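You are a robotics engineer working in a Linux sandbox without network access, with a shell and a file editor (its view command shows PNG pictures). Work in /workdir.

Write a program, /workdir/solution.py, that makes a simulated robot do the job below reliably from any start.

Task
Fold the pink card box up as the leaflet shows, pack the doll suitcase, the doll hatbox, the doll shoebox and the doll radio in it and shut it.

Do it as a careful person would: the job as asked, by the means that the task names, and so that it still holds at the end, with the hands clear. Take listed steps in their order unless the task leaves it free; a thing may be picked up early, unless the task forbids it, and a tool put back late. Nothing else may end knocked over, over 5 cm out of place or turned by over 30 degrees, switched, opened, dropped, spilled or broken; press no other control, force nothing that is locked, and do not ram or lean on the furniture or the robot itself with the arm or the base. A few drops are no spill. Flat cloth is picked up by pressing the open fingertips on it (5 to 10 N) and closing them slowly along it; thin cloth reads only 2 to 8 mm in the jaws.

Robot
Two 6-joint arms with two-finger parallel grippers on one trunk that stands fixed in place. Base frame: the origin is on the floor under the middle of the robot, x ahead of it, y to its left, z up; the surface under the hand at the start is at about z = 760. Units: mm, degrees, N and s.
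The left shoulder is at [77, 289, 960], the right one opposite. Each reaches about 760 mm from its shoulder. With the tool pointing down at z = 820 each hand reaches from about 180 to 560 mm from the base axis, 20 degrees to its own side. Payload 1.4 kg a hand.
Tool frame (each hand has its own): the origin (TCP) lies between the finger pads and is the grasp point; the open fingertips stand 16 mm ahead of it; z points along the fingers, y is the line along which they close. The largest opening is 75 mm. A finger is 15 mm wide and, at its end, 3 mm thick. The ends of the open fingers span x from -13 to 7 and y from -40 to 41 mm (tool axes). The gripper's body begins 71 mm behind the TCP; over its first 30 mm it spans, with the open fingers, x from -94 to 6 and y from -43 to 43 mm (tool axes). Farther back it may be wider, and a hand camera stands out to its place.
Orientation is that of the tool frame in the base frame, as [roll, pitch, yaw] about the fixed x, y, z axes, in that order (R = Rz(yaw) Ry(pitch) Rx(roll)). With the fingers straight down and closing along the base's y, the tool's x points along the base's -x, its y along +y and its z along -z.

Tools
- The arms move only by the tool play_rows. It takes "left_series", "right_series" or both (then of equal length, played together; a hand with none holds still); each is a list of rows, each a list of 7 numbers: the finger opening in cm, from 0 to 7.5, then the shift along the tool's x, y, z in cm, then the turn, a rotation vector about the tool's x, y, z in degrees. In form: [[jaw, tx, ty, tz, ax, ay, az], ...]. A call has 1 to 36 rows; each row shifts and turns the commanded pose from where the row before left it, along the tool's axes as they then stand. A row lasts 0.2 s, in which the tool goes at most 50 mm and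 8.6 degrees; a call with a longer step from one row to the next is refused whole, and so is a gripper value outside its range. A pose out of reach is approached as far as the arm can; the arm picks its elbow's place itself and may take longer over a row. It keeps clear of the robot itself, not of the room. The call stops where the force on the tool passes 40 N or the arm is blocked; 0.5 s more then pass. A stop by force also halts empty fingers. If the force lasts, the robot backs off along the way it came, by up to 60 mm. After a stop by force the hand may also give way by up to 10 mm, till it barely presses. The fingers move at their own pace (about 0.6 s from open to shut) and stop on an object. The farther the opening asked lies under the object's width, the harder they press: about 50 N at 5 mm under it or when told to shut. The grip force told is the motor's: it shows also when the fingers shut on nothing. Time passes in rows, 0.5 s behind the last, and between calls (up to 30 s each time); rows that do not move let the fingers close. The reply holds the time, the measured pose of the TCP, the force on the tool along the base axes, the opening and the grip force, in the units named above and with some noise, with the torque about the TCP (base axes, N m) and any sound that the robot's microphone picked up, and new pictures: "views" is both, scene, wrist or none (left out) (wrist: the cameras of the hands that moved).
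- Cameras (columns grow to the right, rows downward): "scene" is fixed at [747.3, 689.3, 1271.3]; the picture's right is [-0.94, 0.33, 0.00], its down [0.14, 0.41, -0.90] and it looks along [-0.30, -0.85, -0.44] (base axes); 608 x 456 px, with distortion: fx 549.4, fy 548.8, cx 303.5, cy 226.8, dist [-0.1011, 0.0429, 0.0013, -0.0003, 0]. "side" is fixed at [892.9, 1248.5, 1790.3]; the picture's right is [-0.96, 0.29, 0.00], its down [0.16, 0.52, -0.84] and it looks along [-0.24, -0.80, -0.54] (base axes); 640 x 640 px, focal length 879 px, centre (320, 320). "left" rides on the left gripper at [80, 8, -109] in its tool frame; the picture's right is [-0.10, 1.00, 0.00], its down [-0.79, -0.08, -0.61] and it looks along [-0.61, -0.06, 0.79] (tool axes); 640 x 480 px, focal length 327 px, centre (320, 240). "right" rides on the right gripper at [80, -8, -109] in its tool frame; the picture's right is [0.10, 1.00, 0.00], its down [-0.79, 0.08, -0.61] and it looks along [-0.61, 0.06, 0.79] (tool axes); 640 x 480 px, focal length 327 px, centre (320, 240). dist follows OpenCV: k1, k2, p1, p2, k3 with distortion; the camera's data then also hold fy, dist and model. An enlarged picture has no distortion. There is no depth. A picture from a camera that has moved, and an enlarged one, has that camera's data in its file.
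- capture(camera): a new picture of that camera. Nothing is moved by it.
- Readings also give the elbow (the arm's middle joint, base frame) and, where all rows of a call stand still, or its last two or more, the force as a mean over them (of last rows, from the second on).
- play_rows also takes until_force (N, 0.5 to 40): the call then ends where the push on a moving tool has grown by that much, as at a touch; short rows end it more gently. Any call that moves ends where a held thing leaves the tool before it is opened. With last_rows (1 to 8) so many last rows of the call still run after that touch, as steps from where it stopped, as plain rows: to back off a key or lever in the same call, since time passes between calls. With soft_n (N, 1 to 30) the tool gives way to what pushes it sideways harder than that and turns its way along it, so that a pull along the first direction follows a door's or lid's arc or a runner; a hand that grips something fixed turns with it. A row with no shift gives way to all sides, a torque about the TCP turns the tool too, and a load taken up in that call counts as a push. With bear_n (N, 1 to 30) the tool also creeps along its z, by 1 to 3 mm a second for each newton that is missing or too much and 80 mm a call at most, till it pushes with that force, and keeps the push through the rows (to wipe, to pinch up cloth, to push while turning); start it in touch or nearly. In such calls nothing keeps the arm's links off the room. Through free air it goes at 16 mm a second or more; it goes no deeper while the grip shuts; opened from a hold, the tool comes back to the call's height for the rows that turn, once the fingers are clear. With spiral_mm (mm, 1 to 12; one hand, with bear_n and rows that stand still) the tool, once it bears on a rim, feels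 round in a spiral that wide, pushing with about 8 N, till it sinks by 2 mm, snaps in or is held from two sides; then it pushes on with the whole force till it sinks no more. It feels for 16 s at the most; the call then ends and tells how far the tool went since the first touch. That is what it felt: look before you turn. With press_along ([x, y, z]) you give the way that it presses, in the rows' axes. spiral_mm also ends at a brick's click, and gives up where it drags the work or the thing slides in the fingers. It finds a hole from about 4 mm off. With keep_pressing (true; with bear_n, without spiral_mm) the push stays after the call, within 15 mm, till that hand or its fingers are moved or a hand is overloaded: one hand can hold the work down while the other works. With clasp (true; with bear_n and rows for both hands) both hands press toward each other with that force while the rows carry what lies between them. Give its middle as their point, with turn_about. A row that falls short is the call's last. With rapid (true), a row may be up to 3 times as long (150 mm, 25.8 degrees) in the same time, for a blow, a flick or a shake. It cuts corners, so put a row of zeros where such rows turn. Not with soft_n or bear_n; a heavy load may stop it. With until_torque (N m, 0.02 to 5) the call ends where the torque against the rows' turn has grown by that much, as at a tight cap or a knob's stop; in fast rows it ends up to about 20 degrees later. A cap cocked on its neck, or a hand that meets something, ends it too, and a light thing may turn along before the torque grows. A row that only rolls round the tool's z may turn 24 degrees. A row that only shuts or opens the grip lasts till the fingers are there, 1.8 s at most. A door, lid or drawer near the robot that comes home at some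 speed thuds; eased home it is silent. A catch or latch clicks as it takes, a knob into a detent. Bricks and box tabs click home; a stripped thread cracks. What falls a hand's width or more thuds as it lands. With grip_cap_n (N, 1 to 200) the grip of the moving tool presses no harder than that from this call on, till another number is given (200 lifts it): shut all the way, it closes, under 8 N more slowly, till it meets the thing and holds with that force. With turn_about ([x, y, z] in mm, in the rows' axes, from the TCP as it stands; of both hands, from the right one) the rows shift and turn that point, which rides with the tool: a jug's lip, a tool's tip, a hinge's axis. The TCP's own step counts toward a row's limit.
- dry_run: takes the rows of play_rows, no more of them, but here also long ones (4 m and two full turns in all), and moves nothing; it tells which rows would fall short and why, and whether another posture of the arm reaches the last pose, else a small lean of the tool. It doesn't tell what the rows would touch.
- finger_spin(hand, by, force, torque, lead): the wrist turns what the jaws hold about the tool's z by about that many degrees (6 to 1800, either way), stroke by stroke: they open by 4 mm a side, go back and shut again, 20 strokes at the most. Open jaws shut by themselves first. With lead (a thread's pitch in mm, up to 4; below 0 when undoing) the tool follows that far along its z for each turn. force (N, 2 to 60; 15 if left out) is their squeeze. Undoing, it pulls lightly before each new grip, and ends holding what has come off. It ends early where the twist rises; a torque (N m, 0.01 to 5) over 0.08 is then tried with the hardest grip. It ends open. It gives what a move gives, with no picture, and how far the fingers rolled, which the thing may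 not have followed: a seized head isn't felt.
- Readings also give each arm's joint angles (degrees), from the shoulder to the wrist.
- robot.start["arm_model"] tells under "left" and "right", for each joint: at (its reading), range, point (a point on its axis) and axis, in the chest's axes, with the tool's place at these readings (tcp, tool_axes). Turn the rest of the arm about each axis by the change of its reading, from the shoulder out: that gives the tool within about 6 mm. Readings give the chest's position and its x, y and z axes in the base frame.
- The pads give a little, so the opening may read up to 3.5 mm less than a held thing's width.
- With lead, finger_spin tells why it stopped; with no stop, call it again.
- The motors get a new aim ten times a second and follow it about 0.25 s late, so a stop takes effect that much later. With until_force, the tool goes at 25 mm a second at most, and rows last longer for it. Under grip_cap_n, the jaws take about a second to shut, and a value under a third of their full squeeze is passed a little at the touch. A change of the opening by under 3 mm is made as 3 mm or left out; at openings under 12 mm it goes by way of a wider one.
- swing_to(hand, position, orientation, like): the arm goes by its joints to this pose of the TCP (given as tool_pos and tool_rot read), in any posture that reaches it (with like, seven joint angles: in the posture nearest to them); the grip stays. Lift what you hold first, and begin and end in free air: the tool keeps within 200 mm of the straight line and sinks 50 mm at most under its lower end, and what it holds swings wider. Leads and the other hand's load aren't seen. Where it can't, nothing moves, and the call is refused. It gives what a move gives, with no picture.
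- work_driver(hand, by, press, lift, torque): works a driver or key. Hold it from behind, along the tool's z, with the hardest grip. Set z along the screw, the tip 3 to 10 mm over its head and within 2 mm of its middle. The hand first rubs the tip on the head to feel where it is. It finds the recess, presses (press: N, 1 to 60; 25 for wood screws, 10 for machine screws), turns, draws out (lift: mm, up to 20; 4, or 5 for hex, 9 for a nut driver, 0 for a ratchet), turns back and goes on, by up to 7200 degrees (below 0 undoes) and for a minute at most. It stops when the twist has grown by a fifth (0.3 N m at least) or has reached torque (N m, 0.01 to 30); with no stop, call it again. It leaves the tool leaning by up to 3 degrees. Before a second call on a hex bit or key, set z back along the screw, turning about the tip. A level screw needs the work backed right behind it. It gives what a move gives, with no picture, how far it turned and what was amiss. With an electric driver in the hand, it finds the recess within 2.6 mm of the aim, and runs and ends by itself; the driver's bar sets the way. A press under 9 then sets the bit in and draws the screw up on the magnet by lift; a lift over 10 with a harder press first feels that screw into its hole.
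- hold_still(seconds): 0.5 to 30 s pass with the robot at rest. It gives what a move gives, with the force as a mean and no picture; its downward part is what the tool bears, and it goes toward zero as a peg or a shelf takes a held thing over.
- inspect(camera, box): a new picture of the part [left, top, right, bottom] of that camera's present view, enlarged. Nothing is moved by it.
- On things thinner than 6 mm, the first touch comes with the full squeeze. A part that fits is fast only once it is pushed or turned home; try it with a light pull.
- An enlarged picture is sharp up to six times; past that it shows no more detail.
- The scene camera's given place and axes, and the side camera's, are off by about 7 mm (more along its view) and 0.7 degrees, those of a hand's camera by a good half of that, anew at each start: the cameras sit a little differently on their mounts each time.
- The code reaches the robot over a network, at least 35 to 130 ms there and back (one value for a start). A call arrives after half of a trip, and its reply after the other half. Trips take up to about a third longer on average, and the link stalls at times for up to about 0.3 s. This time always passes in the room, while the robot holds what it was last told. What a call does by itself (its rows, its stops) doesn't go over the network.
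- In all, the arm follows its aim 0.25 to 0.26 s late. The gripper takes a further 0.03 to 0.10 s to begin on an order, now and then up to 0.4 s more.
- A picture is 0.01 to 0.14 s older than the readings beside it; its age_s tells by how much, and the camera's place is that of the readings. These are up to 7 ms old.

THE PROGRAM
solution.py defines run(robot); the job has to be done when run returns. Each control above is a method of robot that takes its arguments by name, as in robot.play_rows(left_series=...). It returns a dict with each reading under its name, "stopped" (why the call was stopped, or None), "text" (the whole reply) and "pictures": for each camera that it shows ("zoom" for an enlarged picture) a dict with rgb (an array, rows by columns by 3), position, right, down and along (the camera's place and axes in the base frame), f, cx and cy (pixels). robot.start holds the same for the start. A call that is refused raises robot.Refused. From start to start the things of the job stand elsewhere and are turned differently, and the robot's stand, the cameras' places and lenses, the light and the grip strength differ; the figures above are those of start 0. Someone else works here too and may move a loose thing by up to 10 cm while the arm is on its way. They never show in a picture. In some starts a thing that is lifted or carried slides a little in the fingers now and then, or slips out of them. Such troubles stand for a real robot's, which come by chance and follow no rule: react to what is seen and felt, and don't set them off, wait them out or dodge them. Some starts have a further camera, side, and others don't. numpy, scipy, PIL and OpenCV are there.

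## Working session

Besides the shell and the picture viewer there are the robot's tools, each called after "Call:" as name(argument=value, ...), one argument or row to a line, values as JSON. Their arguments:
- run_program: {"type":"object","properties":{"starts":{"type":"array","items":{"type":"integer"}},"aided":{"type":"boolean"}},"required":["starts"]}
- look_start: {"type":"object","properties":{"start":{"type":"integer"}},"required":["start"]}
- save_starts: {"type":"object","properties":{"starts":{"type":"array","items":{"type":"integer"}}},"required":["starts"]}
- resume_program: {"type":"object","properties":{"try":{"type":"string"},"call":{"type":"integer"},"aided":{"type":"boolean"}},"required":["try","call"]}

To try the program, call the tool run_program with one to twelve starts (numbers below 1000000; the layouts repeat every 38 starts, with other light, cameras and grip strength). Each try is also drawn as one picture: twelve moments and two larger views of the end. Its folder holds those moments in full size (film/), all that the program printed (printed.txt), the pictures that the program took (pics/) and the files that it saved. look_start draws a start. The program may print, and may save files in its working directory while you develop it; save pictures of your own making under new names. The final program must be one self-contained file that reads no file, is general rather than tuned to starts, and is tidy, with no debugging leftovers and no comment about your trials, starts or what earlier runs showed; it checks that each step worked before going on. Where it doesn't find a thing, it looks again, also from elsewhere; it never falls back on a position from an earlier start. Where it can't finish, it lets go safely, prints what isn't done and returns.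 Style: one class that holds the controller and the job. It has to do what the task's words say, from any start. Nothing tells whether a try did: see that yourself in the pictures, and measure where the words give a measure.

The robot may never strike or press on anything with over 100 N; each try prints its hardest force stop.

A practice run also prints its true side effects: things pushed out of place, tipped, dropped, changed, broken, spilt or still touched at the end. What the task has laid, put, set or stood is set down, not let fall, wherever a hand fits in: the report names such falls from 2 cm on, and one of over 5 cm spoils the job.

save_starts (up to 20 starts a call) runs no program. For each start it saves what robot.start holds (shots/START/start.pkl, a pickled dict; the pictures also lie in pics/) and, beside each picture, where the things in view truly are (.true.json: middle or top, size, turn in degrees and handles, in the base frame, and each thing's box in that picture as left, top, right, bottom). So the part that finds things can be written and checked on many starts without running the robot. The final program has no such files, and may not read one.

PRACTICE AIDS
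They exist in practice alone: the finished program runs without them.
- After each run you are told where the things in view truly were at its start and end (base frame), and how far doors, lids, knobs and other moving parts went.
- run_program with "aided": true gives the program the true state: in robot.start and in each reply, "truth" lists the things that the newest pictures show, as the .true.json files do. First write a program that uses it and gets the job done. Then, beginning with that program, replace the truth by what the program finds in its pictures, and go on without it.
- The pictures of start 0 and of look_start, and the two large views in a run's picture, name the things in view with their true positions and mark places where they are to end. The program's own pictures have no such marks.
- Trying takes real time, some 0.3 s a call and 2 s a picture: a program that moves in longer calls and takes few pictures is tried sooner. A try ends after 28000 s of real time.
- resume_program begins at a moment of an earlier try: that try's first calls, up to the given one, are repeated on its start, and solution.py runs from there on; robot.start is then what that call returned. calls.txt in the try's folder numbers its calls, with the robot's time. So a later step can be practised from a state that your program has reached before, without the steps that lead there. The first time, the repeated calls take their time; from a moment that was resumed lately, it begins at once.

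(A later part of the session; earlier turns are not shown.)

```bash
cd /workdir/src; sed -n 415,837p b_core.py
```

```text
    def card_gaps(self, centres, radii, frames, skip):
        """The least distance of balls from the table and from each panel."""
        gaps = {'table': (centres[..., 2] - radii).min(-1)}
        columns, radii = np.moveaxis(centres, -1, 0).astype(np.float32, 'C'), np.float32(radii)
        for k, name in enumerate(NAMES):
            if name not in skip:
                corners = PANELS[name][3] @ frames[0][k][:, :2].T + frames[1][k]
                middle, half = np.float32([(corners.max(0) + corners.min(0)) / 2, np.ptp(corners, axis=0) / 2 + 3])
                beyond = reduce(np.maximum, [abs(columns[i] - middle[i]) - half[i] for i in range(3)]) - radii
                near = beyond < 20
                beyond[near] = panel_gap(frames, name, centres[near]) - np.broadcast_to(radii, near.shape)[near]
                gaps[name] = beyond.min(-1)
        return gaps

    def item_gap(self, name, points):
        """About how far points of the base frame are from an item."""
        pose, size = self.items[name], np.array(ITEMS[name][0])
        x, y, z = np.moveaxis(abs((points - [*pose[:2], TABLE + pose[3] + size[2] / 2]) @ about(Z, pose[2])), -1, 0)
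        beside = np.hypot(x, y) - size[0] / 2 if name == 'hatbox' else np.maximum(x - size[0] / 2, y - size[1] / 2)
        return np.maximum(beside, z - size[2] / 2)

    def room_gaps(self, points):
        """Distance of points of the base frame from the things around and the items that are still to be packed."""
        loose = [self.item_gap(name, points).clip(0) for name in self.items if not self.packed(name)]
        return reduce(np.minimum, loose, self.field[cells(points)])

    def gaps(self, hand, q, opening, frames=None, skip=(), other=None):
        """The arm's least distance from the table, the card, the things around and the other arm."""
        centres, radii = self.arm_balls(hand, q, opening)
        fingers, radii = radii == 0, radii + LOOSE
        gaps = self.card_gaps(centres, radii, frames or panel_frames(self.angles()), skip)
        axes, origin = self.box_frame()
        world = centres @ axes.T + origin
        around = self.field[cells(world)] - radii
        gaps['room'] = around[..., ~fingers if 'low things' in skip else slice(None)].min(-1)
        low = world[..., 2] - radii < TABLE + 60
        for name in self.items.keys() - set(skip):
            gaps[name] = np.full(low.shape, 35.)
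            gaps[name][low] = self.item_gap(name, world[low]) - np.broadcast_to(radii, low.shape)[low]
            gaps[name] = gaps[name].min(-1)
        if 'arm' not in skip:
            other = (self.reading(OTHER[hand]), self.jaw[OTHER[hand]]) if other is None else other
            gaps['arm'] = self.apart(hand, q, opening, *other)
        return gaps

    def apart(self, hand, q, opening, other_q, other_opening):
        """The least distance between the arms."""
        (mine, radii), (theirs, _) = self.arm_balls(hand, q, opening), self.arm_balls(OTHER[hand], other_q, other_opening)
        big = (radii > 0) | (np.arange(len(radii)) % 9 == 0)
        mine, theirs, radii = np.float32(mine[..., big, :]), np.float32(theirs[..., big, :]), np.float32(radii + LOOSE)[big]
        squares = (mine ** 2).sum(-1)[..., None] + (theirs ** 2).sum(-1)[..., None, :] - 2 * mine @ np.swapaxes(theirs, -1, -2)
        return (np.sqrt(np.maximum(squares, 0)) - radii[:, None] - radii).min((-1, -2))

    def beam_gap(self, hand, q):
        """The arm's least distance from the robot's beam."""
        centres, radii = self.arm_balls(hand, q, 0)
        centres = in_room(self.x[None, BOX], centres)[0]
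        return (np.linalg.norm(centres - np.clip(centres, *BEAM), axis=-1) - radii).min(-1)

    def clearance(self, hand, q, opening, **options):
        return np.min(list(self.gaps(hand, q, opening, **options).values()), 0)

    def way_between(self, hand, start, end, opening, margin, other, tries):
        """Joint readings of a free way from start to end, through as few stops as can be found."""
        def free(a, b):
            q = np.linspace(a, b, int(abs(b - a).max() / 2.5) + 2)
            ease = np.minimum(abs(q - start).max(1) / 2 + ends[0], abs(q - end).max(1) / 2 + ends[1])
            return (self.clearance(hand, q, opening, other=other) >= np.minimum(margin, ease)).all()

        ends = self.clearance(hand, np.array([start, end]), opening, other=other) - 1
        if self.apart(hand, end, opening, *other) < 3:
            return None
        if free(start, end):
            return [end]
        trees = [[[start]], [[end]]]
        for count in range(tries):
            tree, facing = trees[count % 2], trees[1 - count % 2]
            branch = tree[self.random.integers(len(tree))]
            stop = branch[-1] + self.random.random() * .5 * (facing[0][0] - branch[-1]) + \
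                self.random.random() * (self.random.normal(size=6) * [10, 8, 12, 20, 20, 30] - [0, 15, 0, 0, 0, 0])
            stop = np.clip(stop, LIMITS[:, 0] + 6, LIMITS[:, 1] - 6)
            if inverse(hand, *forward(hand, stop))[1] < 3 or abs(inverse(hand, *forward(hand, stop))[0] - stop).max() > .1 \
                    or not free(branch[-1], stop):
                continue
            tree.append(branch + [stop])
            for rest in sorted(facing, key=lambda b: len(b) * 30 + abs(b[-1] - stop).max())[:3]:
                if free(stop, rest[-1]):
                    way = tree[-1] + rest[::-1]
                    return (way[::-1] if count % 2 else way)[1:]
        return None

    # ------------------------------------------------------------ moving

    def rows(self, hand, goals, jaws, extra):
        """Rows that lead the joints through these readings, with an allowance for their friction, and each row's goal."""
        rows, numbers, last, (old_place, old_axes) = [], [], self.goal[hand], self.aim[hand]
        for i, (goal, jaw) in enumerate(zip(goals, jaws)):
            order = goal + self.drag[hand] * np.clip((goal - last) / .06, -1, 1) + extra[i]
            place, axes = forward(hand, np.clip(order, *(LIMITS + [1, -1]).T))
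            swing = turn_of(old_axes.T @ axes)
            count = int(max(np.linalg.norm(place - old_place) / 48, np.linalg.norm(swing) / 8.4)) + 1
            for j in range(count):
                shift = (old_axes @ turn(swing * j / count)).T @ (place - old_place) / count
                rows.append([float(v) for v in (np.clip(jaw, 0, 75) / 10, *shift / 10, *swing / count)])
            numbers += [i] * count
            last, old_place, old_axes = goal, place, axes
        return rows, numbers

    def play(self, hand, goals, jaws, extra=0., resumes=3):
        """Moves a hand as far as its rows are in reach. It goes on if card merely slips out between open fingers."""
        jaws, extra = np.broadcast_to(jaws, len(goals)), np.broadcast_to(extra, (len(goals), 6))
        rows, numbers = self.rows(hand, goals, jaws, extra)
        for first in range(0, len(rows), 36):
            part = rows[first:first + 36]
            short = re.search(r'fall short: rows? (\d+).*', self.robot.dry_run(**{hand + '_series': part})['text'])
            part = part[:int(short[1]) - 1] if short else part
            if part and not self.send(hand, part):
                slip = re.search(r'row (\d+).*left the tool', self.reply['stopped'])
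                done = slip and numbers[first + min(int(slip[1]), len(part)) - 1]
                if not (slip and resumes and jaws[done] > 3):
                    raise Stopped(f"the {hand} arm was stopped: {self.reply['stopped']}")
                if self.hold and self.hold.hand != hand:
                    self.pin(self.hold, self.hold.press)
                return self.play(hand, goals[done:], jaws[done:], extra[done:], resumes - 1)
            if short:
                self.stay(hand)
                raise Stopped(f'the {hand} arm would {short[0]}')
        self.goal[hand] = goals[-1]

    def send(self, hand, rows, **options):
        """Plays rows and tells whether they ran to their end."""
        self.reply = self.robot.play_rows(**{hand + '_series': rows}, **options)
        self.clicks += self.reply['text'].count('click')
        for row in np.array(rows):
            place, axes = self.aim[hand]
            self.aim[hand], self.jaw[hand] = (place + 10 * axes @ row[1:4], axes @ turn(row[4:])), 10 * row[0]
        return self.heed_stop()

    def heed_stop(self):
        """After a stop, both hands rest where they have got to. Tells whether the last move ran to its end."""
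        for hand in SIDE if self.reply['stopped'] else ():
            self.stay(hand)
            self.aim[hand] = forward(hand, self.reading(hand))
        return not self.reply['stopped']

    def stay(self, hand):
        """Takes the pose that a hand has got to as its goal, with no push, and gives its place."""
        self.goal[hand], self.force[hand] = self.reading(hand), 0 * Z
        return self.tool(hand)[0]

    def clamp(self, hand, jaw, force=200):
        """Moves the fingers alone, and gives the opening that they come to."""
        for _ in range(3):
            if self.send(hand, [[float(jaw) / 10, 0, 0, 0, 0, 0, 0]] * 2, grip_cap_n=force):
                break
        return self.opening(hand)

    def travel(self, hand, way, jaw):
        """Takes a hand through free air, by way of these joint readings."""
        stops = [self.reading(hand), *way]
        goals = []
        for a, b in zip(stops[:-1], stops[1:]):
            places, axes = forward(hand, np.linspace(a, b, 9))
            length = np.linalg.norm(np.diff(places, axis=0), axis=1).max() * 8
            swing = np.linalg.norm(turn_of(np.swapaxes(axes[:-1], 1, 2) @ axes[1:]), axis=1).max() * 8
            count = int(max(length / 34, swing / 6)) + 2
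            share = np.linspace(0, 1, count + 1)[1:, None]
            goals += list(a + (b - a) * (share - .1 * sin(360 * share)))
        self.play(hand, goals, jaw)
        if shift_by(hand, goals[-1], self.reading(hand) - goals[-1]) > 9:
            self.aim_anew(hand)

    def aim_anew(self, hand):
        """Sends a hand to its goal by its pose, since rows that fall a little short leave its aim off unnoticed."""
        place, axes = forward(hand, self.goal[hand])
        self.trace('RESYNC', hand, self.reading(hand) - self.goal[hand], self.reply[OTHER[hand] + '_contact_force'])
        with suppress(self.robot.Refused):
            self.reply = self.robot.swing_to(hand=hand, position=place.tolist(), like=np.insert(self.goal[hand], 2, 0).tolist(),
                                             orientation=Rotation.from_matrix(axes).as_euler('xyz', degrees=True).tolist())
            self.aim[hand] = place, axes
            self.trace('RESYNC', self.reply['stopped'], self.reading(hand) - self.goal[hand], self.reply[OTHER[hand] + '_contact_force'])
            self.heed_stop()

    def push(self, hand, q, force, tip=(0, 0, 15)):
        """What to add to joint readings so that a point of the tool pushes with a force (box frame)."""
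        place, axes = forward(hand, q)
        lever = jacobian(hand, q, (place + axes @ np.array(tip, float))[..., None, :])
        return np.degrees(apply(lever, np.asarray(force, float) @ self.arm_frame(hand)[0]) / STIFFNESS)

    def follow(self, hand, places, axes=None, jaws=None, forces=0., tip=(0, 0, 15), step=4):
        """Leads the tool through poses of the box frame, while a point of it pushes with these forces."""
        places = np.reshape(places, (-1, 3))
        last = (*self.tool(hand, self.goal[hand]), self.jaw[hand], self.force[hand])
        keys = zip(places, np.broadcast_to(last[1] if axes is None else axes, (len(places), 3, 3)),
                   np.broadcast_to(last[2] if jaws is None else jaws, len(places)), np.broadcast_to(forces, places.shape))
        path = []
        for key in keys:
            swing = turn_of(key[1] @ last[1].T)
            length = max(np.linalg.norm(key[0] - last[0]), 1.5 * np.linalg.norm(swing), abs(key[2] - last[2]) / 2)
            for u in np.linspace(0, 1, int(max(length / step, np.linalg.norm(key[3] - last[3]) / 4)) + 2)[1:]:
                path.append([turn(u * swing) @ last[1] if i == 1 else last[i] + u * (key[i] - last[i]) for i in range(4)])
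            last = key
        places, axes, jaws, forces = map(np.array, zip(*path))
        goals = self.joints(hand, places, axes)[0]
        extra = self.push(hand, goals, forces, tip)
        self.play(hand, goals, jaws, extra * GIVE / np.maximum(shift_by(hand, goals, extra), GIVE)[:, None])
        self.force[hand] = forces[-1]

    def leans(self, most=60, count=6000):
        """Random tool axes that lean from straight down by no more than so much."""
        lean, bearing = most * np.sqrt(self.random.random(count)), self.random.uniform(0, 360, count)
        return turn(np.c_[cos(bearing), sin(bearing), 0 * lean] * lean[:, None]) @ \
            about(Z, self.random.uniform(0, 360, count)) @ DOWN

    # ------------------------------------------------------------ looking around

    def lookouts(self, hand, low, high, steep, count=60000):
        """Random joint readings with the fingers between two corners (box frame) and the camera looking down at
        least so steeply; and the camera's axes and place at each."""
        axes = self.leans(70, count)
        places = self.random.uniform(low, high, (count, 3))
        q, room = self.joints(hand, places, axes)
        eyes, axes = places + axes @ MOUNT[hand][1], axes @ MOUNT[hand][0]
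        good = (room > 7) & (axes[:, 2, 2] < -sin(steep)) & (q[:, 1] > -40)
        return q[good], axes[good], eyes[good]

    @staticmethod
    def in_sight(axes, eyes, points):
        """For each of a hand camera's poses, which points lie in the part of its picture that the hand leaves free."""
        x, y, z = np.moveaxis((points - eyes[:, None]) @ axes, -1, 0)
        return (abs(x) < .9 * z) & (y > -.68 * z) & (y < .12 * z)

    def survey(self, count):
        """Takes pictures of the table with the fixed cameras, and with each hand from high above it."""
        pictures = []
        ground = np.array([(x, y, z) for x in range(-450, 451, 50) for y in range(-300, 451, 50) for z in (0, 150)], float)
        worth = np.exp(-(ground[:, :2] ** 2).sum(1) / 450 ** 2) * (in_room(self.x[None, BOX], ground)[0, :, 0] > 150)
        for hand in ('right', 'left'):
            self.bring({OTHER[hand]: (PARK, 75)})
            q, axes, eyes = (part[:800] for part in self.lookouts(hand, (-450, -450, 335), (450, 450, 390), 45))
            sight = self.in_sight(axes, eyes, ground) * (self.clearance(hand, q, 75) > 12)[:, None]
            fresh = np.minimum(.2 + 2 * self.in_sight(axes, eyes, card_points(self.shape())).mean(1), 1)
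            for _ in range(count):
                best = (sight @ worth * fresh * np.exp(-np.linalg.norm(q - self.reading(hand), axis=1) / 250)).argmax()
                worth *= 1 - .25 * sight[best]
                fresh *= 1 - np.exp(-((eyes - eyes[best]) ** 2).sum(1) / 90 ** 2)
                self.bring({hand: (q[best], 75)})
                pictures.append(self.shoot(hand))
        self.bring({'left': (PARK, 75)})
        return [self.shoot(name) for name in self.fixed] + pictures

    def calibrate(self, hand, count=4):
        """Looks at the blank from several sides and from near by, so that the estimate learns the arm's errors."""
        q, axes, eyes = self.lookouts(hand, (-170, -140, 70), (170, 140, 150), 35)
        q = q[self.in_sight(axes, eyes, card_points(self.shape())[::5]).mean(1) > .45][:200]
        q = q[self.clearance(hand, q, 75) > 30]
        apart = np.full(len(q), 1e3) - np.linalg.norm(q - self.reading(hand), axis=1)
        for _ in range(min(count, len(q))):
            best = apart.argmax()
            apart = np.minimum(apart, np.linalg.norm((q - q[best]) * [2, 1.5, 1, 1, 1.5, .6], axis=1))
            self.bring({hand: (q[best], 75)}, margin=25)
            self.trace('calibrated', hand, round(self.study(self.shoot(hand), 2)))

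    def look_around(self):
        """Finds the blank, the items and what stands around them, and learns the errors of arms and cameras."""
        first = [self.develop(name, picture) for name, picture in self.reply['pictures'].items()]
        self.fixed = {picture['name']: picture for picture in first if picture['name'] in FIXED}
        self.x[BOX] = self.find_box(first)[0][0]
        for hand in SIDE:
            self.travel(hand, [np.r_[self.reading(hand)[0], PARK[1:]]], 75)
        for count in (7, 9):
            pictures = self.survey(count)
            poses, area = self.find_box(pictures)
            if area < 1e5:
                continue
            for hand in SIDE:
                self.study_fingers(hand, pictures)
            if self.settle(poses, pictures) and self.find_items(ITEMS, pictures):
                break
        else:
            raise GivenUp("the blank or an item isn't to be seen")
        self.map_room(pictures)
        for hand in SIDE:
            self.calibrate(hand)
            self.bring({hand: (PARK, 75)})

    def card_shown(self, picture):
        marks = self.edge_marks(picture, self.x, 10, self.arm_mask(picture, self.x))
        return len(marks['sought']) if marks else 0

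    def close_up(self, name):
        """An enlarged picture of the box from a fixed camera."""
        picture = self.fixed[name]
        axes, eye = self.camera(picture, self.x)
        pixels, size = project(picture, (card_points(self.shape()) - eye) @ axes), np.array(picture['rgb'].shape[1::-1])
        half = np.minimum(max((np.ptp(pixels, axis=0) / 2 + 35) / [4, 3]) * np.array([4, 3]), size / 2)
        middle = np.clip((pixels.min(0) + pixels.max(0)) / 2, half, size - half)
        return self.shoot(name, [*middle - half, *middle + half])

    def edge_view(self, picture):
        """A view with the card's edges, and the pixels that show neither card nor an item."""
        view = self.view(picture)
        distance = np.percentile(np.linalg.norm(card_points(self.shape()) - self.camera(picture, self.x)[1], axis=1), 15)
        slack = round(np.clip((HSL if picture['name'] in SIDE else FSL) * picture['f'] / distance, 1, 12))
        card = card_colour(view.image)
        for name, pose in self.items.items():
            view.free &= card | (grown(silhouette(view, item_points(name, pose), np.zeros(48)), 3) == 0)
        return varied(weighed(view, 2 * card - 1, self.box_frame()[1], 4), edges=card_edges(view.image, slack), slack=slack,
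                      bare=view.free * (1 - grown(card, 3 * slack, -2 * slack)))

    def locate(self, views, panels):
        """Takes the pose near the old one at which the views bear out some panels best, and tells how well they do."""
        angles = self.angles()
        poses = np.array([self.x[BOX], climb(lambda pose: self.card_cover(views, pose, angles), self.x[BOX], [16, 16, 8], 3)[1]])
        for spread in (4, 2):
            poses = np.r_[poses, poses.repeat(6 * spread, 0) + self.random.normal(size=(12 * spread, 3)) * [spread, spread, spread / 3]]
            scores, counts = support(views, poses, np.tile(angles, (len(poses), 1)), panels)
            best = (scores + (8 + .03 * counts[0]) * (np.arange(len(poses)) == 0)).argmax()
            poses = poses[[0, scores.argmax()]]
        if best:
            self.shift_box(poses[1])
            self.doubt(BOX, [4, 4, 1.5])
        return scores[best] / (counts[best] + 20)

    def scan(self, views, names, inertia):
        """Takes the angles of some creases that the views bear out best, if that is by more than the inertia.
        Tells by how much they beat quite different ones."""
        creases, unexplained = [NUMBER[name] for name in names], []
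        panels, (least, most), old = CARRIED[:, creases].any(1), SWINGS[creases].T, self.angles()
        most = np.where([name in self.bent for name in names], most, 30)
        for view in views:
            _, at, _, _, seen = edge_pixels(view.picture, *self.camera(view.picture, self.x), self.shape(), EDGES, view.free)
            taken, at = np.zeros(view.free.shape), at[seen & ~panels[EDGES[:, 0].astype(int)]].astype(int)
            taken[at[:, 1], at[:, 0]] = 1
            unexplained.append(varied(view, free=view.free & (grown(taken, view.slack + 2) == 0)))
        tried, scores = np.zeros((0, len(NAMES))), np.zeros(0)
        for spread in (0, 7, 3) if len(names) > 1 else (0,):
            if spread:
                angles = tried[np.argsort(-scores)[:20]].repeat(15, 0)
                angles[:, creases] = np.clip(angles[:, creases] + self.random.normal(0, spread, (300, len(names))), least, most)
            else:
                shares = np.array(list(product(np.linspace(0, 1, (60, 24, 10)[len(names) - 1]), repeat=len(names))))
                angles = np.tile(old, (len(shares) + 1, 1))
                angles[1:, creases] = least + shares * (most - least)
            tried = np.r_[tried, angles]
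            scores = np.r_[scores, support(unexplained, np.tile(self.x[BOX], (len(angles), 1)), angles, panels)[0]]
        best = (scores + inertia * np.exp(-((tried - old) ** 2).sum(1) / 12 ** 2) + (np.arange(len(tried)) == 0)).argmax()
        if best:
            self.forget(CREASES[creases], 4)
        self.x[CREASES] = tried[best]
        return scores[best] - scores[abs(tried - tried[best]).max(1) > 20].max()

    def update(self, pictures, names, others):
        """Fits the box's pose and the named creases to pictures, and other creases that clearly differ. Tells how
        well the pictures bear out the whole, and which of the named creases they leave in doubt."""
        views, creases = [self.edge_view(picture) for picture in pictures], [NUMBER[name] for name in names]
        self.doubt(BOX, [1, 1, .4])
        self.doubt(CREASES[[NUMBER[name] for name in others]], 1)
        self.forget(CREASES[creases], 4)
        self.locate(views, ~CARRIED[:, creases].any(1))
        if len(names) > 1:
            self.scan(views, names, WEAK)
        margins = self.margins = {name: self.scan(views, [name], WEAK if {*names} & {*carriers(name)} else STRONG) for name in NAMES if name in (*names, *others)}
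        quality = self.quality = self.locate(views, CARRIED[:, 0] | True)
        for picture in pictures:
            self.study(picture)
        return quality, [name for name, k in zip(names, CREASES[creases]) if margins[name] < 5 or self.P[k, k] > 2 ** 2]

    def snapshots(self):
        """Pictures from the fixed cameras, and from the hands that press on nothing."""
        return [self.close_up(name) for name in self.fixed] + [self.shoot(hand) for hand in SIDE if np.linalg.norm(self.force[hand]) < 3]

    def vantage(self, names, pictures):
        """A picture from a new place, where a free hand sees best how some creases stand."""
        panels = CARRIED[:, [NUMBER[name] for name in names]].any(1)
        rows, best = EDGES[panels[EDGES[:, 0].astype(int)]], (0,)
        points = card_points(self.shape())[panels[CARD[:, 0].astype(int)]]
        points = points[::len(points) // 8 + 1]
        for picture in {picture['name']: picture for picture in pictures if picture['name'] in SIDE}.values():
            hand, other = picture['name'], OTHER[picture['name']]
            q, axes, eyes = self.lookouts(hand, points.mean(0) + [-200, -200, 90], points.mean(0) + [200, 200, 220], 30)
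            centres, radii = self.arm_balls(other, self.reading(other), self.opening(other))
            rays = unit(points - eyes[:, None])[:, :, None]
            hidden = (np.linalg.norm(np.cross(centres[radii > 0] - eyes[:, None, None], rays), axis=-1) < radii[radii > 0] + 10).any(-1)
            merit = (self.in_sight(axes, eyes, points) & ~hidden).mean(1) ** 2 * np.exp(-np.linalg.norm(q - self.reading(hand), axis=1) / 200)
            for old in pictures:
                merit *= 1 - np.exp(-((eyes - self.camera(old, self.x)[1]) ** 2).sum(1) / 80 ** 2)
            keep = np.argsort(-merit)[:100]
            keep = keep[self.clearance(hand, q[keep], self.jaw[hand]) > 25]
            (_, at, _, across, seen), (_, moved, *_) = (
                edge_pixels(picture, axes[keep], eyes[keep], self.shape(**{name: self.angle(name) + step for name in names}), rows,
                            np.ones(picture['rgb'].shape[:2], bool)) for step in (0, 1))
            merit = merit[keep] * (seen * np.minimum(abs(((moved - at) * across).sum(-1)), 1.2)).sum(1)
            if merit.max(initial=0) > best[0]:
                best = merit.max(), hand, q[keep[merit.argmax()]]
        if not best[0]:
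            self.unpin()
            return self.survey(1)
        self.bring({best[1]: (best[2], self.jaw[best[1]])})
        return [self.shoot(best[1])]

    def look(self, **expected):
        """Brings the estimate up to date, after a step that should have left some creases at these angles. Where
        the pictures leave a doubt, more are taken from elsewhere."""
        self.x[CREASES] = self.angles(**expected)
        fast = ('front', 'top', 'inner', 'earL', 'earR', 'sideL', 'sideR') * (self.clicks > 1)
        fast += ('rearL', 'rearR', 'wingL', 'wingR', 'flap') * any(map(self.packed, self.items))
        names, others = [name for name in expected if name not in fast], [name for name in NAMES[1:] if name not in fast]
        pictures, before = self.snapshots(), self.supposing()
        for count in range(4):
            self.x, self.P, self.items = before.x.copy(), before.P.copy(), dict(before.items)
            if count == 3 and quality < .25:
                self.shift_box(self.find_box(pictures)[0][0])
                self.forget(BOX, [6, 6, 2])
            quality, doubtful = self.update(pictures, names, others)
            if quality > .25 and (not doubtful or count > 1):
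                return
            if quality > .25:
                pictures += self.vantage(doubtful, pictures)
            elif count < 3:
                self.unpin()
                pictures += self.survey(1 + count)
        raise Trouble("the box isn't to be made out")
```

```bash
cd /workdir/src; sed -n '1,22p;70,86p;145,252p;335,412p;420,566p' a_geom.py; cat d_dev.py | sed -n 1,132p; cat mk.sh
```

```text
"""Folds the pink card box, packs the four doll things in it and shuts it.

Lengths are in mm, angles in degrees. The box frame has its origin on the table under the middle of the
box's bottom, x to the box's right, y toward its lid and z up.
"""
import re
from contextlib import suppress
from copy import copy
from functools import lru_cache, reduce
from itertools import permutations, product
from types import SimpleNamespace

import cv2
import numpy as np
from scipy import ndimage
from scipy.spatial.transform import Rotation

TABLE = 760.0
X, Y, Z = np.eye(3)


def turn(vector):


# ---------------------------------------------------------------- the arms

SIDE = {'left': 1, 'right': -1}
OTHER = {'left': 'right', 'right': 'left'}
LIMITS = np.array([[-148, 173], [-88, 118], [2, 175], [-88, 88], [2, 178], [-118, 118.]])
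FLANGE = np.array([[0, 0, 1], [0, 1, 0], [-1, 0, 0.]])
DOWN = np.diag([-1., 1, -1])
UPPER, FORE, WRIST, HAND = 264.0, 252.24, 74.0, np.array([44, 0, 166.3])
FORE_BEND, TIP = 13.76, np.array([.75, 0, 15.5])
STIFFNESS = np.array([80, 80, 80, 10, 10, 10.])  # N m for a radian
GIVE = 195  # how far the tool may be sent beyond what it touches before the arm counts as blocked
MOUNT = {hand: (np.array([[-.0976 * s, .9952, 0], [-.787, -.0772 * s, -.6122], [-.6093, -.0597 * s, .7907]]).T,
                np.array([80, 7.8 * s, -109.4])) for hand, s in SIDE.items()}


def finger_points(side, opening):
    """Corners of slices through one finger, in the tool frame."""
    slices = ((15.5, -5, 2.2), (8, -13, 3.6), (0, -22, 5), (-13, -39, 7), (-26, -58, 12), (-45, -95, 20), (-65, -95, 23))
    return np.array([[[x, side * (opening / 2 + y), z] for x, y in ((6.5, 0), (6.5, thick), (back, thick), (back, 0))]
                     for z, back, thick in slices])


def finger_tip(side, opening):
    return TIP + np.multiply.outer(side * opening / 2, Y)


@lru_cache(64)
def hand_balls(opening):
    """Balls [x, y, z, radius] that outline the hand, in the tool frame."""
    balls = []
    for side in (1, -1):
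        slices = finger_points(side, opening)
        for upper, lower in zip(slices[:-1], slices[1:]):
            for u in (0, .5):
                a, b, c, d = upper + u * (lower - upper)
                count = int((a[0] - d[0]) / 9) + 2
                balls += [[*p, 0] for p in np.r_[np.linspace(a, d, count), np.linspace(b, c, count)]]
    balls += [[x, y, -80, 15] for x in np.linspace(-82, -8, 5) for y in np.linspace(-30, 30, 4)]
    balls += [[-44, 0, z, 33] for z in (-110, -135, -166)]
    balls += [[x, 0, -124, 14] for x in (0, 20, 40, 60)] + [[90, 0, -117, 27]]
    return np.array(balls)


def link_balls(points, directions, side):
    """Balls that outline the wrist with its motor, the forearm and the upper arm."""
    shares = [(3, 0, 42), (3, .5, 38), (3, 1, 38)] + [(k, u, 44) for k in (1, 2) for u in (.4, .6, .8)] + \
             [(2, 0, 52), (2, .2, 50)]
    centres = [points[..., k, :] * (1 - u) + points[..., k + 1, :] * u for k, u, _ in shares]
    centres += [points[..., 4, :] + side * out * directions[..., 4, :] for out in (45, 82)]
    return np.stack(centres, -2), np.array([radius for _, _, radius in shares] + [38, 38.])


def foremost(axes, direction, depth=99.):
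    """The point of a finger's pad that lies farthest in a direction, among those near its lowest point."""
    x, z = [6.5, 6.5, -5, -13, -22, -39], [-20, 15.5, 15.5, 8, 0, -13]
    share = np.linspace(0, 5, 61)
    outline = np.c_[np.interp(share, range(6), x), 0 * share, np.interp(share, range(6), z)]
    placed = outline @ np.swapaxes(axes, -1, -2)
    near = placed[..., 2] <= placed[..., 2].min(-1, keepdims=True) + depth
    return outline[np.where(near, placed @ direction, -np.inf).argmax(-1)]


# The largest parts of a hand, for rough checks: [x, y, z, radius].
BULK = np.array([[-44, 0, -90, 55], [90, 0, -117, 37], [-44, 0, -170, 50], [-40, 0, -35, 20]])
# How far each ball of an arm may be off when the fingertips are where they should be.
LOOSE = np.r_[np.clip(.06 * (15.5 - hand_balls(0)[:, 2]), 0, 8), [8] * 13]


# ---------------------------------------------------------------- the box

def box_panels():
    """name: parent, a point on the crease, its direction, the outline (anticlockwise), its cut edges."""
    def mirror(outline):
        return [(-x, y) for x, y in outline][::-1]

    def both(half):
        return half + mirror(half)

    panels = {
        'base': (None, (0, 0), (1, 0), both([(96.5, -71.5), (96.5, 71.5)]), []),
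        'front': ('base', (0, -71.5), (-1, 0), both([(98, -119.5), (98, -71.5)]), [0, 2]),
        'top': ('front', (0, -119.5), (-1, 0), both([(93.5, -126.4), (93.5, -119.5)]), []),
        'inner': ('top', (0, -126.4), (-1, 0), both([(90.4, -172.9), (93.5, -126.4)]), [0, 2]),
        'back': ('base', (0, 71.5), (1, 0), both([(96.3, 71.5), (96.3, 119.5)]), [0, 2]),
        'lid': ('back', (0, 119.5), (1, 0), both([(92, 119.5), (92, 253.2)]), []),
        'flap': ('lid', (0, 253.2), (1, 0), both([(87, 253.2), (75.3, 293.5)]), [0, 1, 2])}
    for tag, s in (('R', 1), ('L', -1)):
        for name, parent, point, axis, outline, cuts in (
                ('side', 'base', (96.5, 0), (0, -1), [(96.5, -68.3), (144.6, -68.3), (144.6, 68.3), (96.5, 68.3)], [1]),
                ('ear', 'side' + tag, (0, -68.3), (-1, 0),
                 [(99.6, -68.3), (99.6, -128.3), (132.8, -128.3), (142.9, -108), (142.9, -68.3)], [0, 1, 2, 3]),
                ('rear', 'side' + tag, (0, 68.3), (1, 0),
                 [(99.6, 68.3), (142.9, 68.3), (142.9, 104), (132.8, 124), (99.6, 124)], [1, 2, 3, 4]),
                ('wing', 'lid', (92, 0), (0, -1),
                 [(92, 125), (99, 126), (107, 131), (115.5, 141), (124, 153), (132, 170), (132, 231.4), (92, 247)],
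                 [1, 2, 3, 4, 5, 6])):
            if s < 0:
                outline, cuts = mirror(outline), [(len(outline) - 2 - i) % len(outline) for i in cuts]
            panels[name + tag] = (parent, (s * point[0], point[1]), (axis[0], s * axis[1]), outline, cuts)
    return {name: (parent, np.array([*point, 1.5]), np.array([*axis, 0.]), np.array(outline, float), cuts)
            for name, (parent, point, axis, outline, cuts) in panels.items()}


PANELS = box_panels()
NAMES = list(PANELS)
NUMBER = {name: k for k, name in enumerate(NAMES)}
SWINGS = np.array([(-45, 175) if 'ear' in name else (0, 96 if name in ('front', 'back', 'lid') else 120) for name in NAMES])
TORQUE = 190.0  # N mm that it takes to fold a long crease
MIDDLE, RIM = ((-60, -55), (60, 55)), ((-40, -67), (40, -66.5))
# A panel's width, the stretch of its edge where it is pushed, and where the box is then held down.
STROKES = {'sideL': (48.1, (-40, 40), MIDDLE), 'sideR': (48.1, (-40, 40), MIDDLE), 'flap': (40.3, (-40, 40), ((-45, 135), (45, 190))),
           'wingL': (40, (182, 220), ((-25, 150), (70, 225))), 'wingR': (40, (182, 220), ((-70, 150), (25, 225)))}
# Where a wall that stands is gripped: between two points of the flat blank, and the way in from its edge.
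GRIPS = {'sideL': ([(-130, -35, 1.5), (-130, 48, 1.5)], X), 'sideR': ([(130, -35, 1.5), (130, 48, 1.5)], -X),
         'wingL': ([(-117, 168, 1.5), (-117, 205, 1.5)], X), 'wingR': ([(117, 168, 1.5), (117, 205, 1.5)], -X),
         'front': ([(-70, -113, 4), (70, -113, 4)], Y)}
# Where a panel is held down, and by which walls the rest of the blank is then tipped up.
TIPPING = {'front': (((-22, -92), (22, -83)), ('sideL', 'sideR')),
           'sideL': (((-116, -30), (-107, 30)), ('sideR',)), 'sideR': (((107, -30), (116, 30)), ('sideL',)),
           'wingL': (((-109, 182), (-102, 212)), ('sideR', 'wingR')), 'wingR': (((102, 182), (109, 212)), ('sideL', 'wingL')),
           'flap': (((-25, 263), (25, 270)), ('sideL', 'sideR', 'wingL', 'wingR'))}


    for k, name in enumerate(NAMES):
        turns = frames[0][..., k, :, :]
        start, ray = (eye - frames[1][..., k, :])[..., None, :] @ turns, rays @ turns
        share = (1.5 - start[..., 2]) / np.where(abs(ray[..., 2]) < 1e-9, 1e-9, ray[..., 2])
        x, y = (start[..., i] + share * ray[..., i] for i in (0, 1))
        (left, near), (right, far) = PANELS[name][3].min(0), PANELS[name][3].max(0)
        close = (x > left) & (x < right) & (y > near) & (y < far) & (share > 0) & (share < upto) & (own != k)
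        met[close] |= outside(name, np.c_[x[close], y[close]]) < 0
    return met


# ---------------------------------------------------------------- the things to pack

# name: size and hue
ITEMS = {'suitcase': ((60, 42, 18), 180), 'hatbox': ((44, 44, 18), 275), 'shoebox': ((50, 30, 18), 48), 'radio': ((52, 30, 17), 0)}
STOWAGE = np.array([[-84, -54], [84, 62]])  # the part of the box's bottom that its wings and flap leave free


def item_outline(name):
    """Points around an item's foot and top, from the middle of its foot."""
    angles = np.arange(0, 360, 15)
    ring = np.c_[cos(angles), sin(angles)]
    ring = ring if name == 'hatbox' else ring / abs(ring).max(1, keepdims=True)
    return np.array([[*point, z] for point in ring / 2 for z in (0, 1)]) * ITEMS[name][0]


def item_points(name, pose):
    """An item's outline in the base frame. Its pose is x, y, yaw and the height of its foot over the table."""
    return in_room(pose[None], item_outline(name))[0] + pose[3] * Z


# ---------------------------------------------------------------- the room

CELL, CORNER, CELLS = 5, np.array([0, -800, TABLE]), np.array([220, 290, 80])
GROUND = np.stack(np.meshgrid(*map(np.arange, CELLS[:2]), 0, indexing='ij'), -1)[:, :, 0] * CELL + CORNER
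LEVELS = (0, 12, 25, 45, 70, 100, 140, 190, 250, 330)
BEAM = np.array([[-120, -435, 792], [178, 435, 862]])
POSTS = ((0, 0, 45, 2000), (60, 300, 58, 950), (60, -300, 58, 950))  # x, y, radius and top of the mast and the arms' feet
AFAR = np.min([np.linalg.norm(GROUND - arm_foot(hand), axis=-1) for hand in SIDE], 0)  # from the nearer arm's foot


def cells(points):
    """Indices of the room's grid for points of the base frame."""
    return tuple(np.clip((points[..., i] - CORNER[i]) / CELL + .5, 0, CELLS[i] - 1).astype(np.intp) for i in range(points.shape[-1]))


def inside(mask):
    """How far each cell of the ground lies inside a mask."""
    return CELL * cv2.distanceTransform(np.uint8(mask), cv2.DIST_L2, 5).clip(0, 200)


def distance_field(heights):
    """Each cell's distance from the robot's beam and posts and from things of these heights on the table."""
    z = CELL * np.arange(CELLS[2], dtype=np.float32)
    beside = np.linalg.norm(GROUND[..., :2] - np.clip(GROUND[..., :2], *BEAM[:, :2]), axis=-1).astype(np.float32)
    squares = beside[..., None] ** 2 + np.float32(z - np.clip(z, *BEAM[:, 2] - TABLE)) ** 2
    for x, y, radius, top in POSTS:
        beside = np.float32(np.linalg.norm(GROUND[..., :2] - [x, y], axis=-1, keepdims=True) - radius)
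        squares = np.minimum(squares, beside.clip(0) ** 2 + (z + TABLE - top).clip(0) ** 2)
    for lower, upper in zip(LEVELS[:-1], LEVELS[1:]):
        squares = np.minimum(squares, inside(heights <= lower)[..., None] ** 2 + np.maximum(z - upper, 0) ** 2)
    return np.sqrt(squares)


def in_room(poses, points):
    """Where points of the box frame lie in the base frame, for each of many poses of the box."""
    places = np.tensordot(about(Z, poses[:, 2]), points, ([2], [-1]))
    return np.moveaxis(places, 1, -1) + np.c_[poses[:, :2], 0 * poses[:, 0] + TABLE].reshape(-1, *[1] * (points.ndim - 1), 3)


# ---------------------------------------------------------------- pictures

def project(picture, points):
    """Pixels of points given in the camera's axes."""
    x, y = (points[..., i] / np.maximum(points[..., 2], 1) for i in (0, 1))
    if picture.get('dist') is not None:
        k1, k2, p1, p2, k3 = picture['dist']
        r2 = np.minimum(x * x + y * y, 1.5)
    return u @ v, np.array(picture['position'], float)


def white_of(image):
    """The colour that grey things have in a picture."""
    light = image.max(2)
    greys = image[(np.ptp(image, axis=2) < .2 * light) & (light > 80) & (light < 250)]
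    return np.median(greys / greys.mean(1, keepdims=True), 0) if len(greys) > 500 else np.ones(3, np.float32)


def card_colour(image):
    """Which pixels have the colour of the card."""
    green, blue = (image[..., i] / np.maximum(image[..., 0], 1) for i in (1, 2))
    return (green > .45) & (green < .86) & (blue - green > -.03) & (blue - green < .15) & (image[..., 0] > 22)


def tint(image, hue, card):
    """How strong the colour is in the pixels of about this hue. Where the card shows, a red has to be stronger than its pink."""
    hues, strength, light = np.moveaxis(cv2.cvtColor(image, cv2.COLOR_RGB2HSV), -1, 0)
    return strength * (abs((hues - hue + 180) % 360 - 180) < 17) * (strength > np.where(card * (hue < 20), .55, .2)) * (light > 35)


def disc(radius):
    return cv2.getStructuringElement(cv2.MORPH_ELLIPSE, (2 * radius + 1, 2 * radius + 1))


def grown(mask, *radii):
    """A mask or an image, widened by each of these radii in turn (below zero: narrowed)."""
    mask = np.float32(mask)
    for radius in radii:
        mask = (cv2.dilate if radius > 0 else cv2.erode)(mask, disc(abs(radius)))
    return mask


def lookup(view, image, points):
    """An image of a view's size, sampled where a grid of points of the base frame shows. Zero out of sight."""
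    seen = (points - view.eye) @ view.axes
    pixels = np.where(seen[..., 2:] > 40, project(view.picture, seen), -9)
    return sample(cv2.copyMakeBorder(np.float32(image), 1, 1, 1, 1, cv2.BORDER_CONSTANT), pixels + 1)


def silhouette(view, points, parts, shrink=1):
    """The pixels that some convex solids cover. Parts tells the solid that each point belongs to."""
    seen = (points - view.eye) @ view.axes
    pixels = np.int32(np.clip((project(view.picture, seen) + .5) / shrink - .5, -2000, 2000) * 16)
    mask = np.zeros(np.array(view.free.shape) // shrink, np.uint8)
    for part in np.unique(parts[seen[:, 2] > 15]):
        cv2.fillConvexPoly(mask, cv2.convexHull(pixels[(parts == part) & (seen[:, 2] > 15)]), 1, shift=4)
    return mask > 0


def weighed(view, votes, place, shrink):
    """A view in which each pixel's vote weighs as much as its area at a place."""
    size = np.array(view.free.shape[::-1]) // shrink
    weights = np.float32(votes * view.free)[:size[1] * shrink, :size[0] * shrink]
    area = (shrink * np.linalg.norm(view.eye - place) / view.picture['f']) ** 2
    return varied(view, shrink=shrink, weights=area * cv2.resize(weights, size.tolist(), interpolation=cv2.INTER_AREA))


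def cover(views, points, parts):
    return sum(view.weights[silhouette(view, points, parts, view.shrink)].sum() for view in views)


def matches(views, masks):
    """For each cell of the ground, the share of the views that show it in their masks, a little above the table."""
    seen, matching = np.moveaxis(sum(lookup(view, np.dstack([view.free, view.free & mask]), GROUND + 10 * Z)
                                     for view, mask in zip(views, masks)), -1, 0)
    return matching / (seen + .5)


def climb(score, start, steps, halvings):
    """The best score near a start, and where it is found."""
    value, place, steps = score(start), start, np.diag(steps)
    for _ in range(halvings + 1):
        old = None
        while old != value:
            old = value
            for step in (*steps, *-steps):
                value, place = max((value, place), (score(place + step), place + step), key=lambda pair: pair[0])
        steps = steps / 2
    return value, place


def sample(image, pixels):
    pixels = pixels.astype(np.float32)
    return cv2.remap(image, pixels[..., 0], pixels[..., 1], cv2.INTER_LINEAR, borderMode=cv2.BORDER_REPLICATE)


def edge_pixels(picture, axes, eye, frames, rows, free):
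    """Where rows of the card's cut edges show in a picture: their points in the flat blank, their pixels, the ways
    along and out of the card there, and whether they can be seen. Camera (box frame) and frames may be stacks."""
    def pixel(places):
        return project(picture, (places - eye[..., None, :]) @ axes)

    k = rows[:, 0].astype(int)
    turns, flat = frames[0][..., k, :, :], np.c_[rows[:, 1:3], 0 * k + 1.5]
    middles, normals, outward = apply(turns, flat) + frames[1][..., k, :], turns[..., 2], apply(turns[..., :2], rows[:, 3:5])
    facing = (normals * unit(eye[..., None, :] - middles)).sum(-1)
    lift = 1.5 * np.sign(facing)[..., None]
    points = middles + lift * normals
    at = pixel(points)
    along = unit(pixel(points + np.cross(normals, outward)) - at)
    across = along[..., ::-1] * [1, -1]
    across *= np.sign((across * (pixel(points + outward) - at)).sum(-1, keepdims=True))
    cut = ((pixel(middles - lift * normals) - at) * across).sum(-1)
    seen = (abs(facing) > .2) & (((points - eye[..., None, :]) @ axes)[..., 2] > 30)
    seen &= (at > 3).all(-1) & (at < np.array(free.shape[::-1]) - 4).all(-1)
    seen[seen] = free[at[seen, 1].astype(int), at[seen, 0].astype(int)]
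    seen &= ~card_between(frames, eye, points - 2 * outward, k) & ~card_between(frames, eye, points, k)
    outline = ~card_between(frames, eye, points + 2.5 * outward, k, 9)
    seen &= np.choose(rows[:, 5].astype(int), [outline & (cut < 0), outline | (cut > 1.5), True])
    return flat + lift * Z, at, along, across, seen


def card_edges(image, slack):
    """For twelve directions, how clearly the card's colour ends in that direction within some pixels of each pixel."""
    pink = cv2.GaussianBlur(np.clip((image[..., 0] - image[..., 1]) / (image[..., 0] + 8), 0, .5), (0, 0), BLUR)
    slopes = np.stack([cv2.Sobel(pink, -1, *order) for order in ((1, 0), (0, 1))], -1)
    slopes *= (grown(card_colour(image), -1, 4) / np.maximum(grown(pink, 3), .15))[..., None]
    falls = [-slopes @ np.float32([cos(a), sin(a)]) - .7 * abs(slopes @ np.float32([-sin(a), cos(a)])) for a in range(0, 360, 30)]
    return np.array([cv2.GaussianBlur(grown(np.clip(GAIN * (fall - FLOOR), 0, 1), slack), (0, 0), .6 * slack) for fall in falls])


LEASTF = .35
BLUR, FLOOR, GAIN, BASE, VETO, STRONG, WEAK, HSL, FSL = .8, .2, 3, .4, .5, 7, 2, 3, 1.6


def edge_strength(edges, pixels, across):
    """How clearly the card's colour ends at pixels, in the directions given across its edge."""
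    column, row = np.moveaxis(np.clip(pixels + .5, 0, np.array(edges.shape[:0:-1]) - 1).astype(int), -1, 0)
    return edges[np.round(atan2(across[..., 1], across[..., 0]) / 30).astype(int) % 12, row, column]


def support(views, poses, angles, panels):
    """For each pose and shape of the box, how well views bear out some of its panels: by their cut edges, less the
    edges and faces that should show and don't. Also how many points of the edges should show."""
    frames, boxes, origins = panel_frames(angles), about(Z, -poses[:, 2]), poses * [1, 1, 0] + TABLE * Z
    rows, faces = EDGES[panels[EDGES[:, 0].astype(int)]], card_points(frames)[:, panels[CARD[:, 0].astype(int)]]
    total, count = 0, 0
    for view in views:
        _, at, _, across, seen = edge_pixels(view.picture, boxes @ view.axes, apply(boxes, view.eye - origins), frames, rows, view.free)
        total += (seen * (edge_strength(view.edges, at, across) - BASE)).sum(1) - VETO * lookup(view, view.bare, faces @ boxes + origins[:, None]).sum(1)
        count += seen.sum(1)
    return total, count


def fingertip(grey, guess, reach=30):


import pickle, time, os, inspect, traceback
np.set_printoptions(precision=1, suppress=True, linewidth=220)
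TRUE = {'front': 'front wall', 'top': 'wall top', 'inner': 'inner wall', 'back': 'back wall', 'lid': 'lid', 'flap': 'lid flap',
        'sideR': 'right side', 'sideL': 'left side', 'earR': 'right front ear', 'earL': 'left front ear',
        'rearR': 'right back ear', 'rearL': 'left back ear', 'wingR': 'right lid wing', 'wingL': 'left lid wing'}
T0 = time.time()


def slim(p):
    return {k: (cv2.imencode('.png', v)[1] if k == 'rgb' else v) for k, v in p.items() if k != 'image'}


class Spy:
    def __init__(self, robot, job):
        self.robot, self.job, self.start, self.Refused = robot, job, robot.start, robot.Refused

    def __getattr__(self, name):
        def call(**k):
            r = getattr(self.robot, name)(**k); j = self.job
            j.calls += 1
            if name != 'dry_run': j.take_truth(r)
            if name == 'play_rows':
                ex = [l for l in r['text'].split('\n') if l and not l.startswith(('t:', 'left_', 'right_', 'chest', 'stops so far')) and 'joints allow' not in l]
                if ex: j.say('   !!', j.calls, [e[:130] for e in ex], loud=False)
            return r
        return call


class Dev(BoxJob):
    record, quiet = True, True

    def __init__(self, robot):
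        self.tr, self.calls, self.looks, self.shown = {}, 0, 0, {}
        super().__init__(Spy(robot, self))
        self.take_truth(robot.start)

    def say(self, *a, loud=False):
        with open('log.txt', 'a') as f: print(*a, file=f)
        if loud or not self.quiet: print(*a)

    def trace(self, *a):
        self.say('     ', *a)

    def take_truth(self, reply):
        self.fresh = {t['name'].replace('pink card box', '').strip(): t for t in reply.get('truth', [])}
        self.tr.update(self.fresh)

    def ta(self):
        out = []
        for n, m in TRUE.items():
            if m in self.tr and abs(self.tr[m]['now'] - self.shown.get(n, 0)) > .9:
                self.shown[n] = self.tr[m]['now']; out.append(f"{n}={self.shown[n]:.0f}")
        if '' in self.tr and abs(self.tb() - self.shown.get('box', 0)).max() > 1.5:
            self.shown['box'] = self.tb(); out.append(f'box {self.tb()}')
        return ' '.join(out)

    def tb(self):
        t = self.tr['']; return np.array([*t['centre'][:2], t['yaw']])

    def true_angles(self):
        return np.array([self.tr[TRUE[n]]['now'] if TRUE.get(n) in self.tr else self.angle(n) for n in NAMES])

    def status(self, hand, tag='', tip=(0, 0, 15)):
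        p, R = self.tool(hand); g, G = self.tool(hand, self.goal[hand])
        F = self.box_frame()[0].T @ np.array(self.reply[hand + '_contact_force'])
        self.say(f'{self.calls:3d} {tag} tip', p + R @ tip, 'err', p + R @ tip - g - G @ tip, 'F', F, 'w', self.opening(hand), self.ta(), f"t={self.reply['t']:.0f}/{time.time() - T0:.0f}")

    def follow(self, hand, places, axes=None, jaws=None, forces=0., tip=(0, 0, 15), step=4):
        who = inspect.stack()[1].function
        try: super().follow(hand, places, axes, jaws, forces, tip, step)
        finally: self.status(hand, hand[0] + ' ' + who, tip)

    def choose(self, moves, busy=None):
        t = time.time(); r = super().choose(moves, busy); h, m, q, hold = r
        if inspect.stack()[1].function != 'can':
            self.say('   chose', h, 'q', q[1], f'lean {acos(-m.axes[1][2, 2]):.0f}', 'at', m.places[1], 'hold', hold and (hold.places[1], round(acos(-hold.axes[1][2, 2]))), f'{time.time() - t:.0f}s')
        return r

    def update(self, pictures, names, others):
        self.looks += 1
        if self.record:
            pickle.dump(dict(x=self.x, P=self.P, names=names, others=others, items=self.items, clicks=self.clicks, bent=self.bent, pics=[slim(p) for p in pictures], true=self.true_angles(), tb=self.tb() if '' in self.tr else None, white=self.white,
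                             who=[f.function for f in inspect.stack()[2:4]], calls=self.calls), open(f'look{self.looks:03d}.pkl', 'wb'))
        if not hasattr(self, 'tb0') and '' in self.tr: self.tb0 = self.x[BOX] - self.tb()
        quality, doubtful = super().update(pictures, names, others)
        wrong = [f'{n}:{a:.0f}/{b:.0f}' for n, a, b in zip(NAMES, self.angles(), self.true_angles()) if abs(a - b) > 4 or n in names]
        self.say(f'   look {self.looks} n{len(pictures)} q{100 * quality:.0f}', doubtful or '', 'off', (self.x[BOX] - self.tb() - self.tb0 + 180) % 360 - 180 if '' in self.tr else self.x[BOX], *wrong, self.ta())
        return quality, doubtful

    def fit_item(self, name, views, pose, reach=45):
        ok = super().fit_item(name, views, pose, reach); t = self.tr.get('doll ' + name)
        if t and name in self.items and self.table is not None:
            self.say('   item', name, ok, self.items[name], 'off', self.items[name][:2] - t['centre'][:2], round((self.items[name][2] - t['yaw'] + 90) % 180 - 90), 'z', t['centre'][2], 'tilt', t.get('tilt'))
            if self.record and len(views) == 1: pickle.dump(dict(x=self.x, P=self.P, pics=[slim(views[0].picture)], white=self.white, name=name, pose=pose, t=t, items=self.items), open(f'spot{self.calls:03d}.pkl', 'wb'))
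        return ok

    def settle(self, poses, pictures):
        if self.record: pickle.dump(dict(x=self.x, P=self.P, poses=poses, pics=[slim(p) for p in pictures], white=self.white, tb=self.tb() if '' in self.tr else None), open('survey.pkl', 'wb'))
        ok = super().settle(poses, pictures)
        if '' in self.tr: self.say('   settled off', ok, (self.x[BOX] - self.tb() + 180) % 360 - 180)
        return ok

    def slide(self, poses):
        self.say('   slide from', self.x[BOX], 'to', poses[-1], 'in', len(poses)); super().slide(poses)

    def advance(self, groups):
        self.save(f'at{self.calls:03d}.pkl')
        if self.reply['t'] > 2100: raise GivenUp('DEV TIME')
        self.say(f'ADVANCE call {self.calls}', [s.name for s in groups[0]])
        try: super().advance(groups)
        except Trouble as e: self.say('TROUBLE', e); raise

    def save(self, name):
        if not self.record: return
        keep = {k: getattr(self, k) for k in ('x', 'P', 'aim', 'goal', 'jaw', 'items', 'calls', 'tr', 'force', 'hold', 'tb0', 'white', 'clicks', 'looks', 'fallen', 'bent') if hasattr(self, k)}
        pickle.dump(keep, open(name, 'wb'))
        if not os.path.exists('room.pkl'):
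            pickle.dump(dict(field=np.float16(self.field), table=self.table, fixed={n: slim(p) | dict(rgb=p['rgb']) for n, p in self.fixed.items()}), open('room.pkl', 'wb'))

    def vantage(self, names, pictures):
        self.say('   vantage', names); return super().vantage(names, pictures)

    def load(self, folder, call):
        self.__dict__.update(pickle.load(open(f'{folder}/at{call:03d}.pkl', 'rb'))); self.__dict__.update(pickle.load(open(f'{folder}/room.pkl', 'rb')))
        self.field = np.float32(self.field); self.take_truth(self.reply); self.look_around = lambda: None

    def go(self):
        try: self.work()
        except Exception: print(traceback.format_exc()[-900:])
        print(f"t={self.reply['t']:.0f} real {time.time() - T0:.0f} cpu {time.process_time():.0f}")
#!/bin/bash
cd /workdir/src; cat a_geom.py b_core.py $( [ -f c_job.py ] && echo c_job.py ) d_dev.py "$@" > /workdir/solution.py; python -c "import ast;ast.parse(open('/workdir/solution.py').read())"
```

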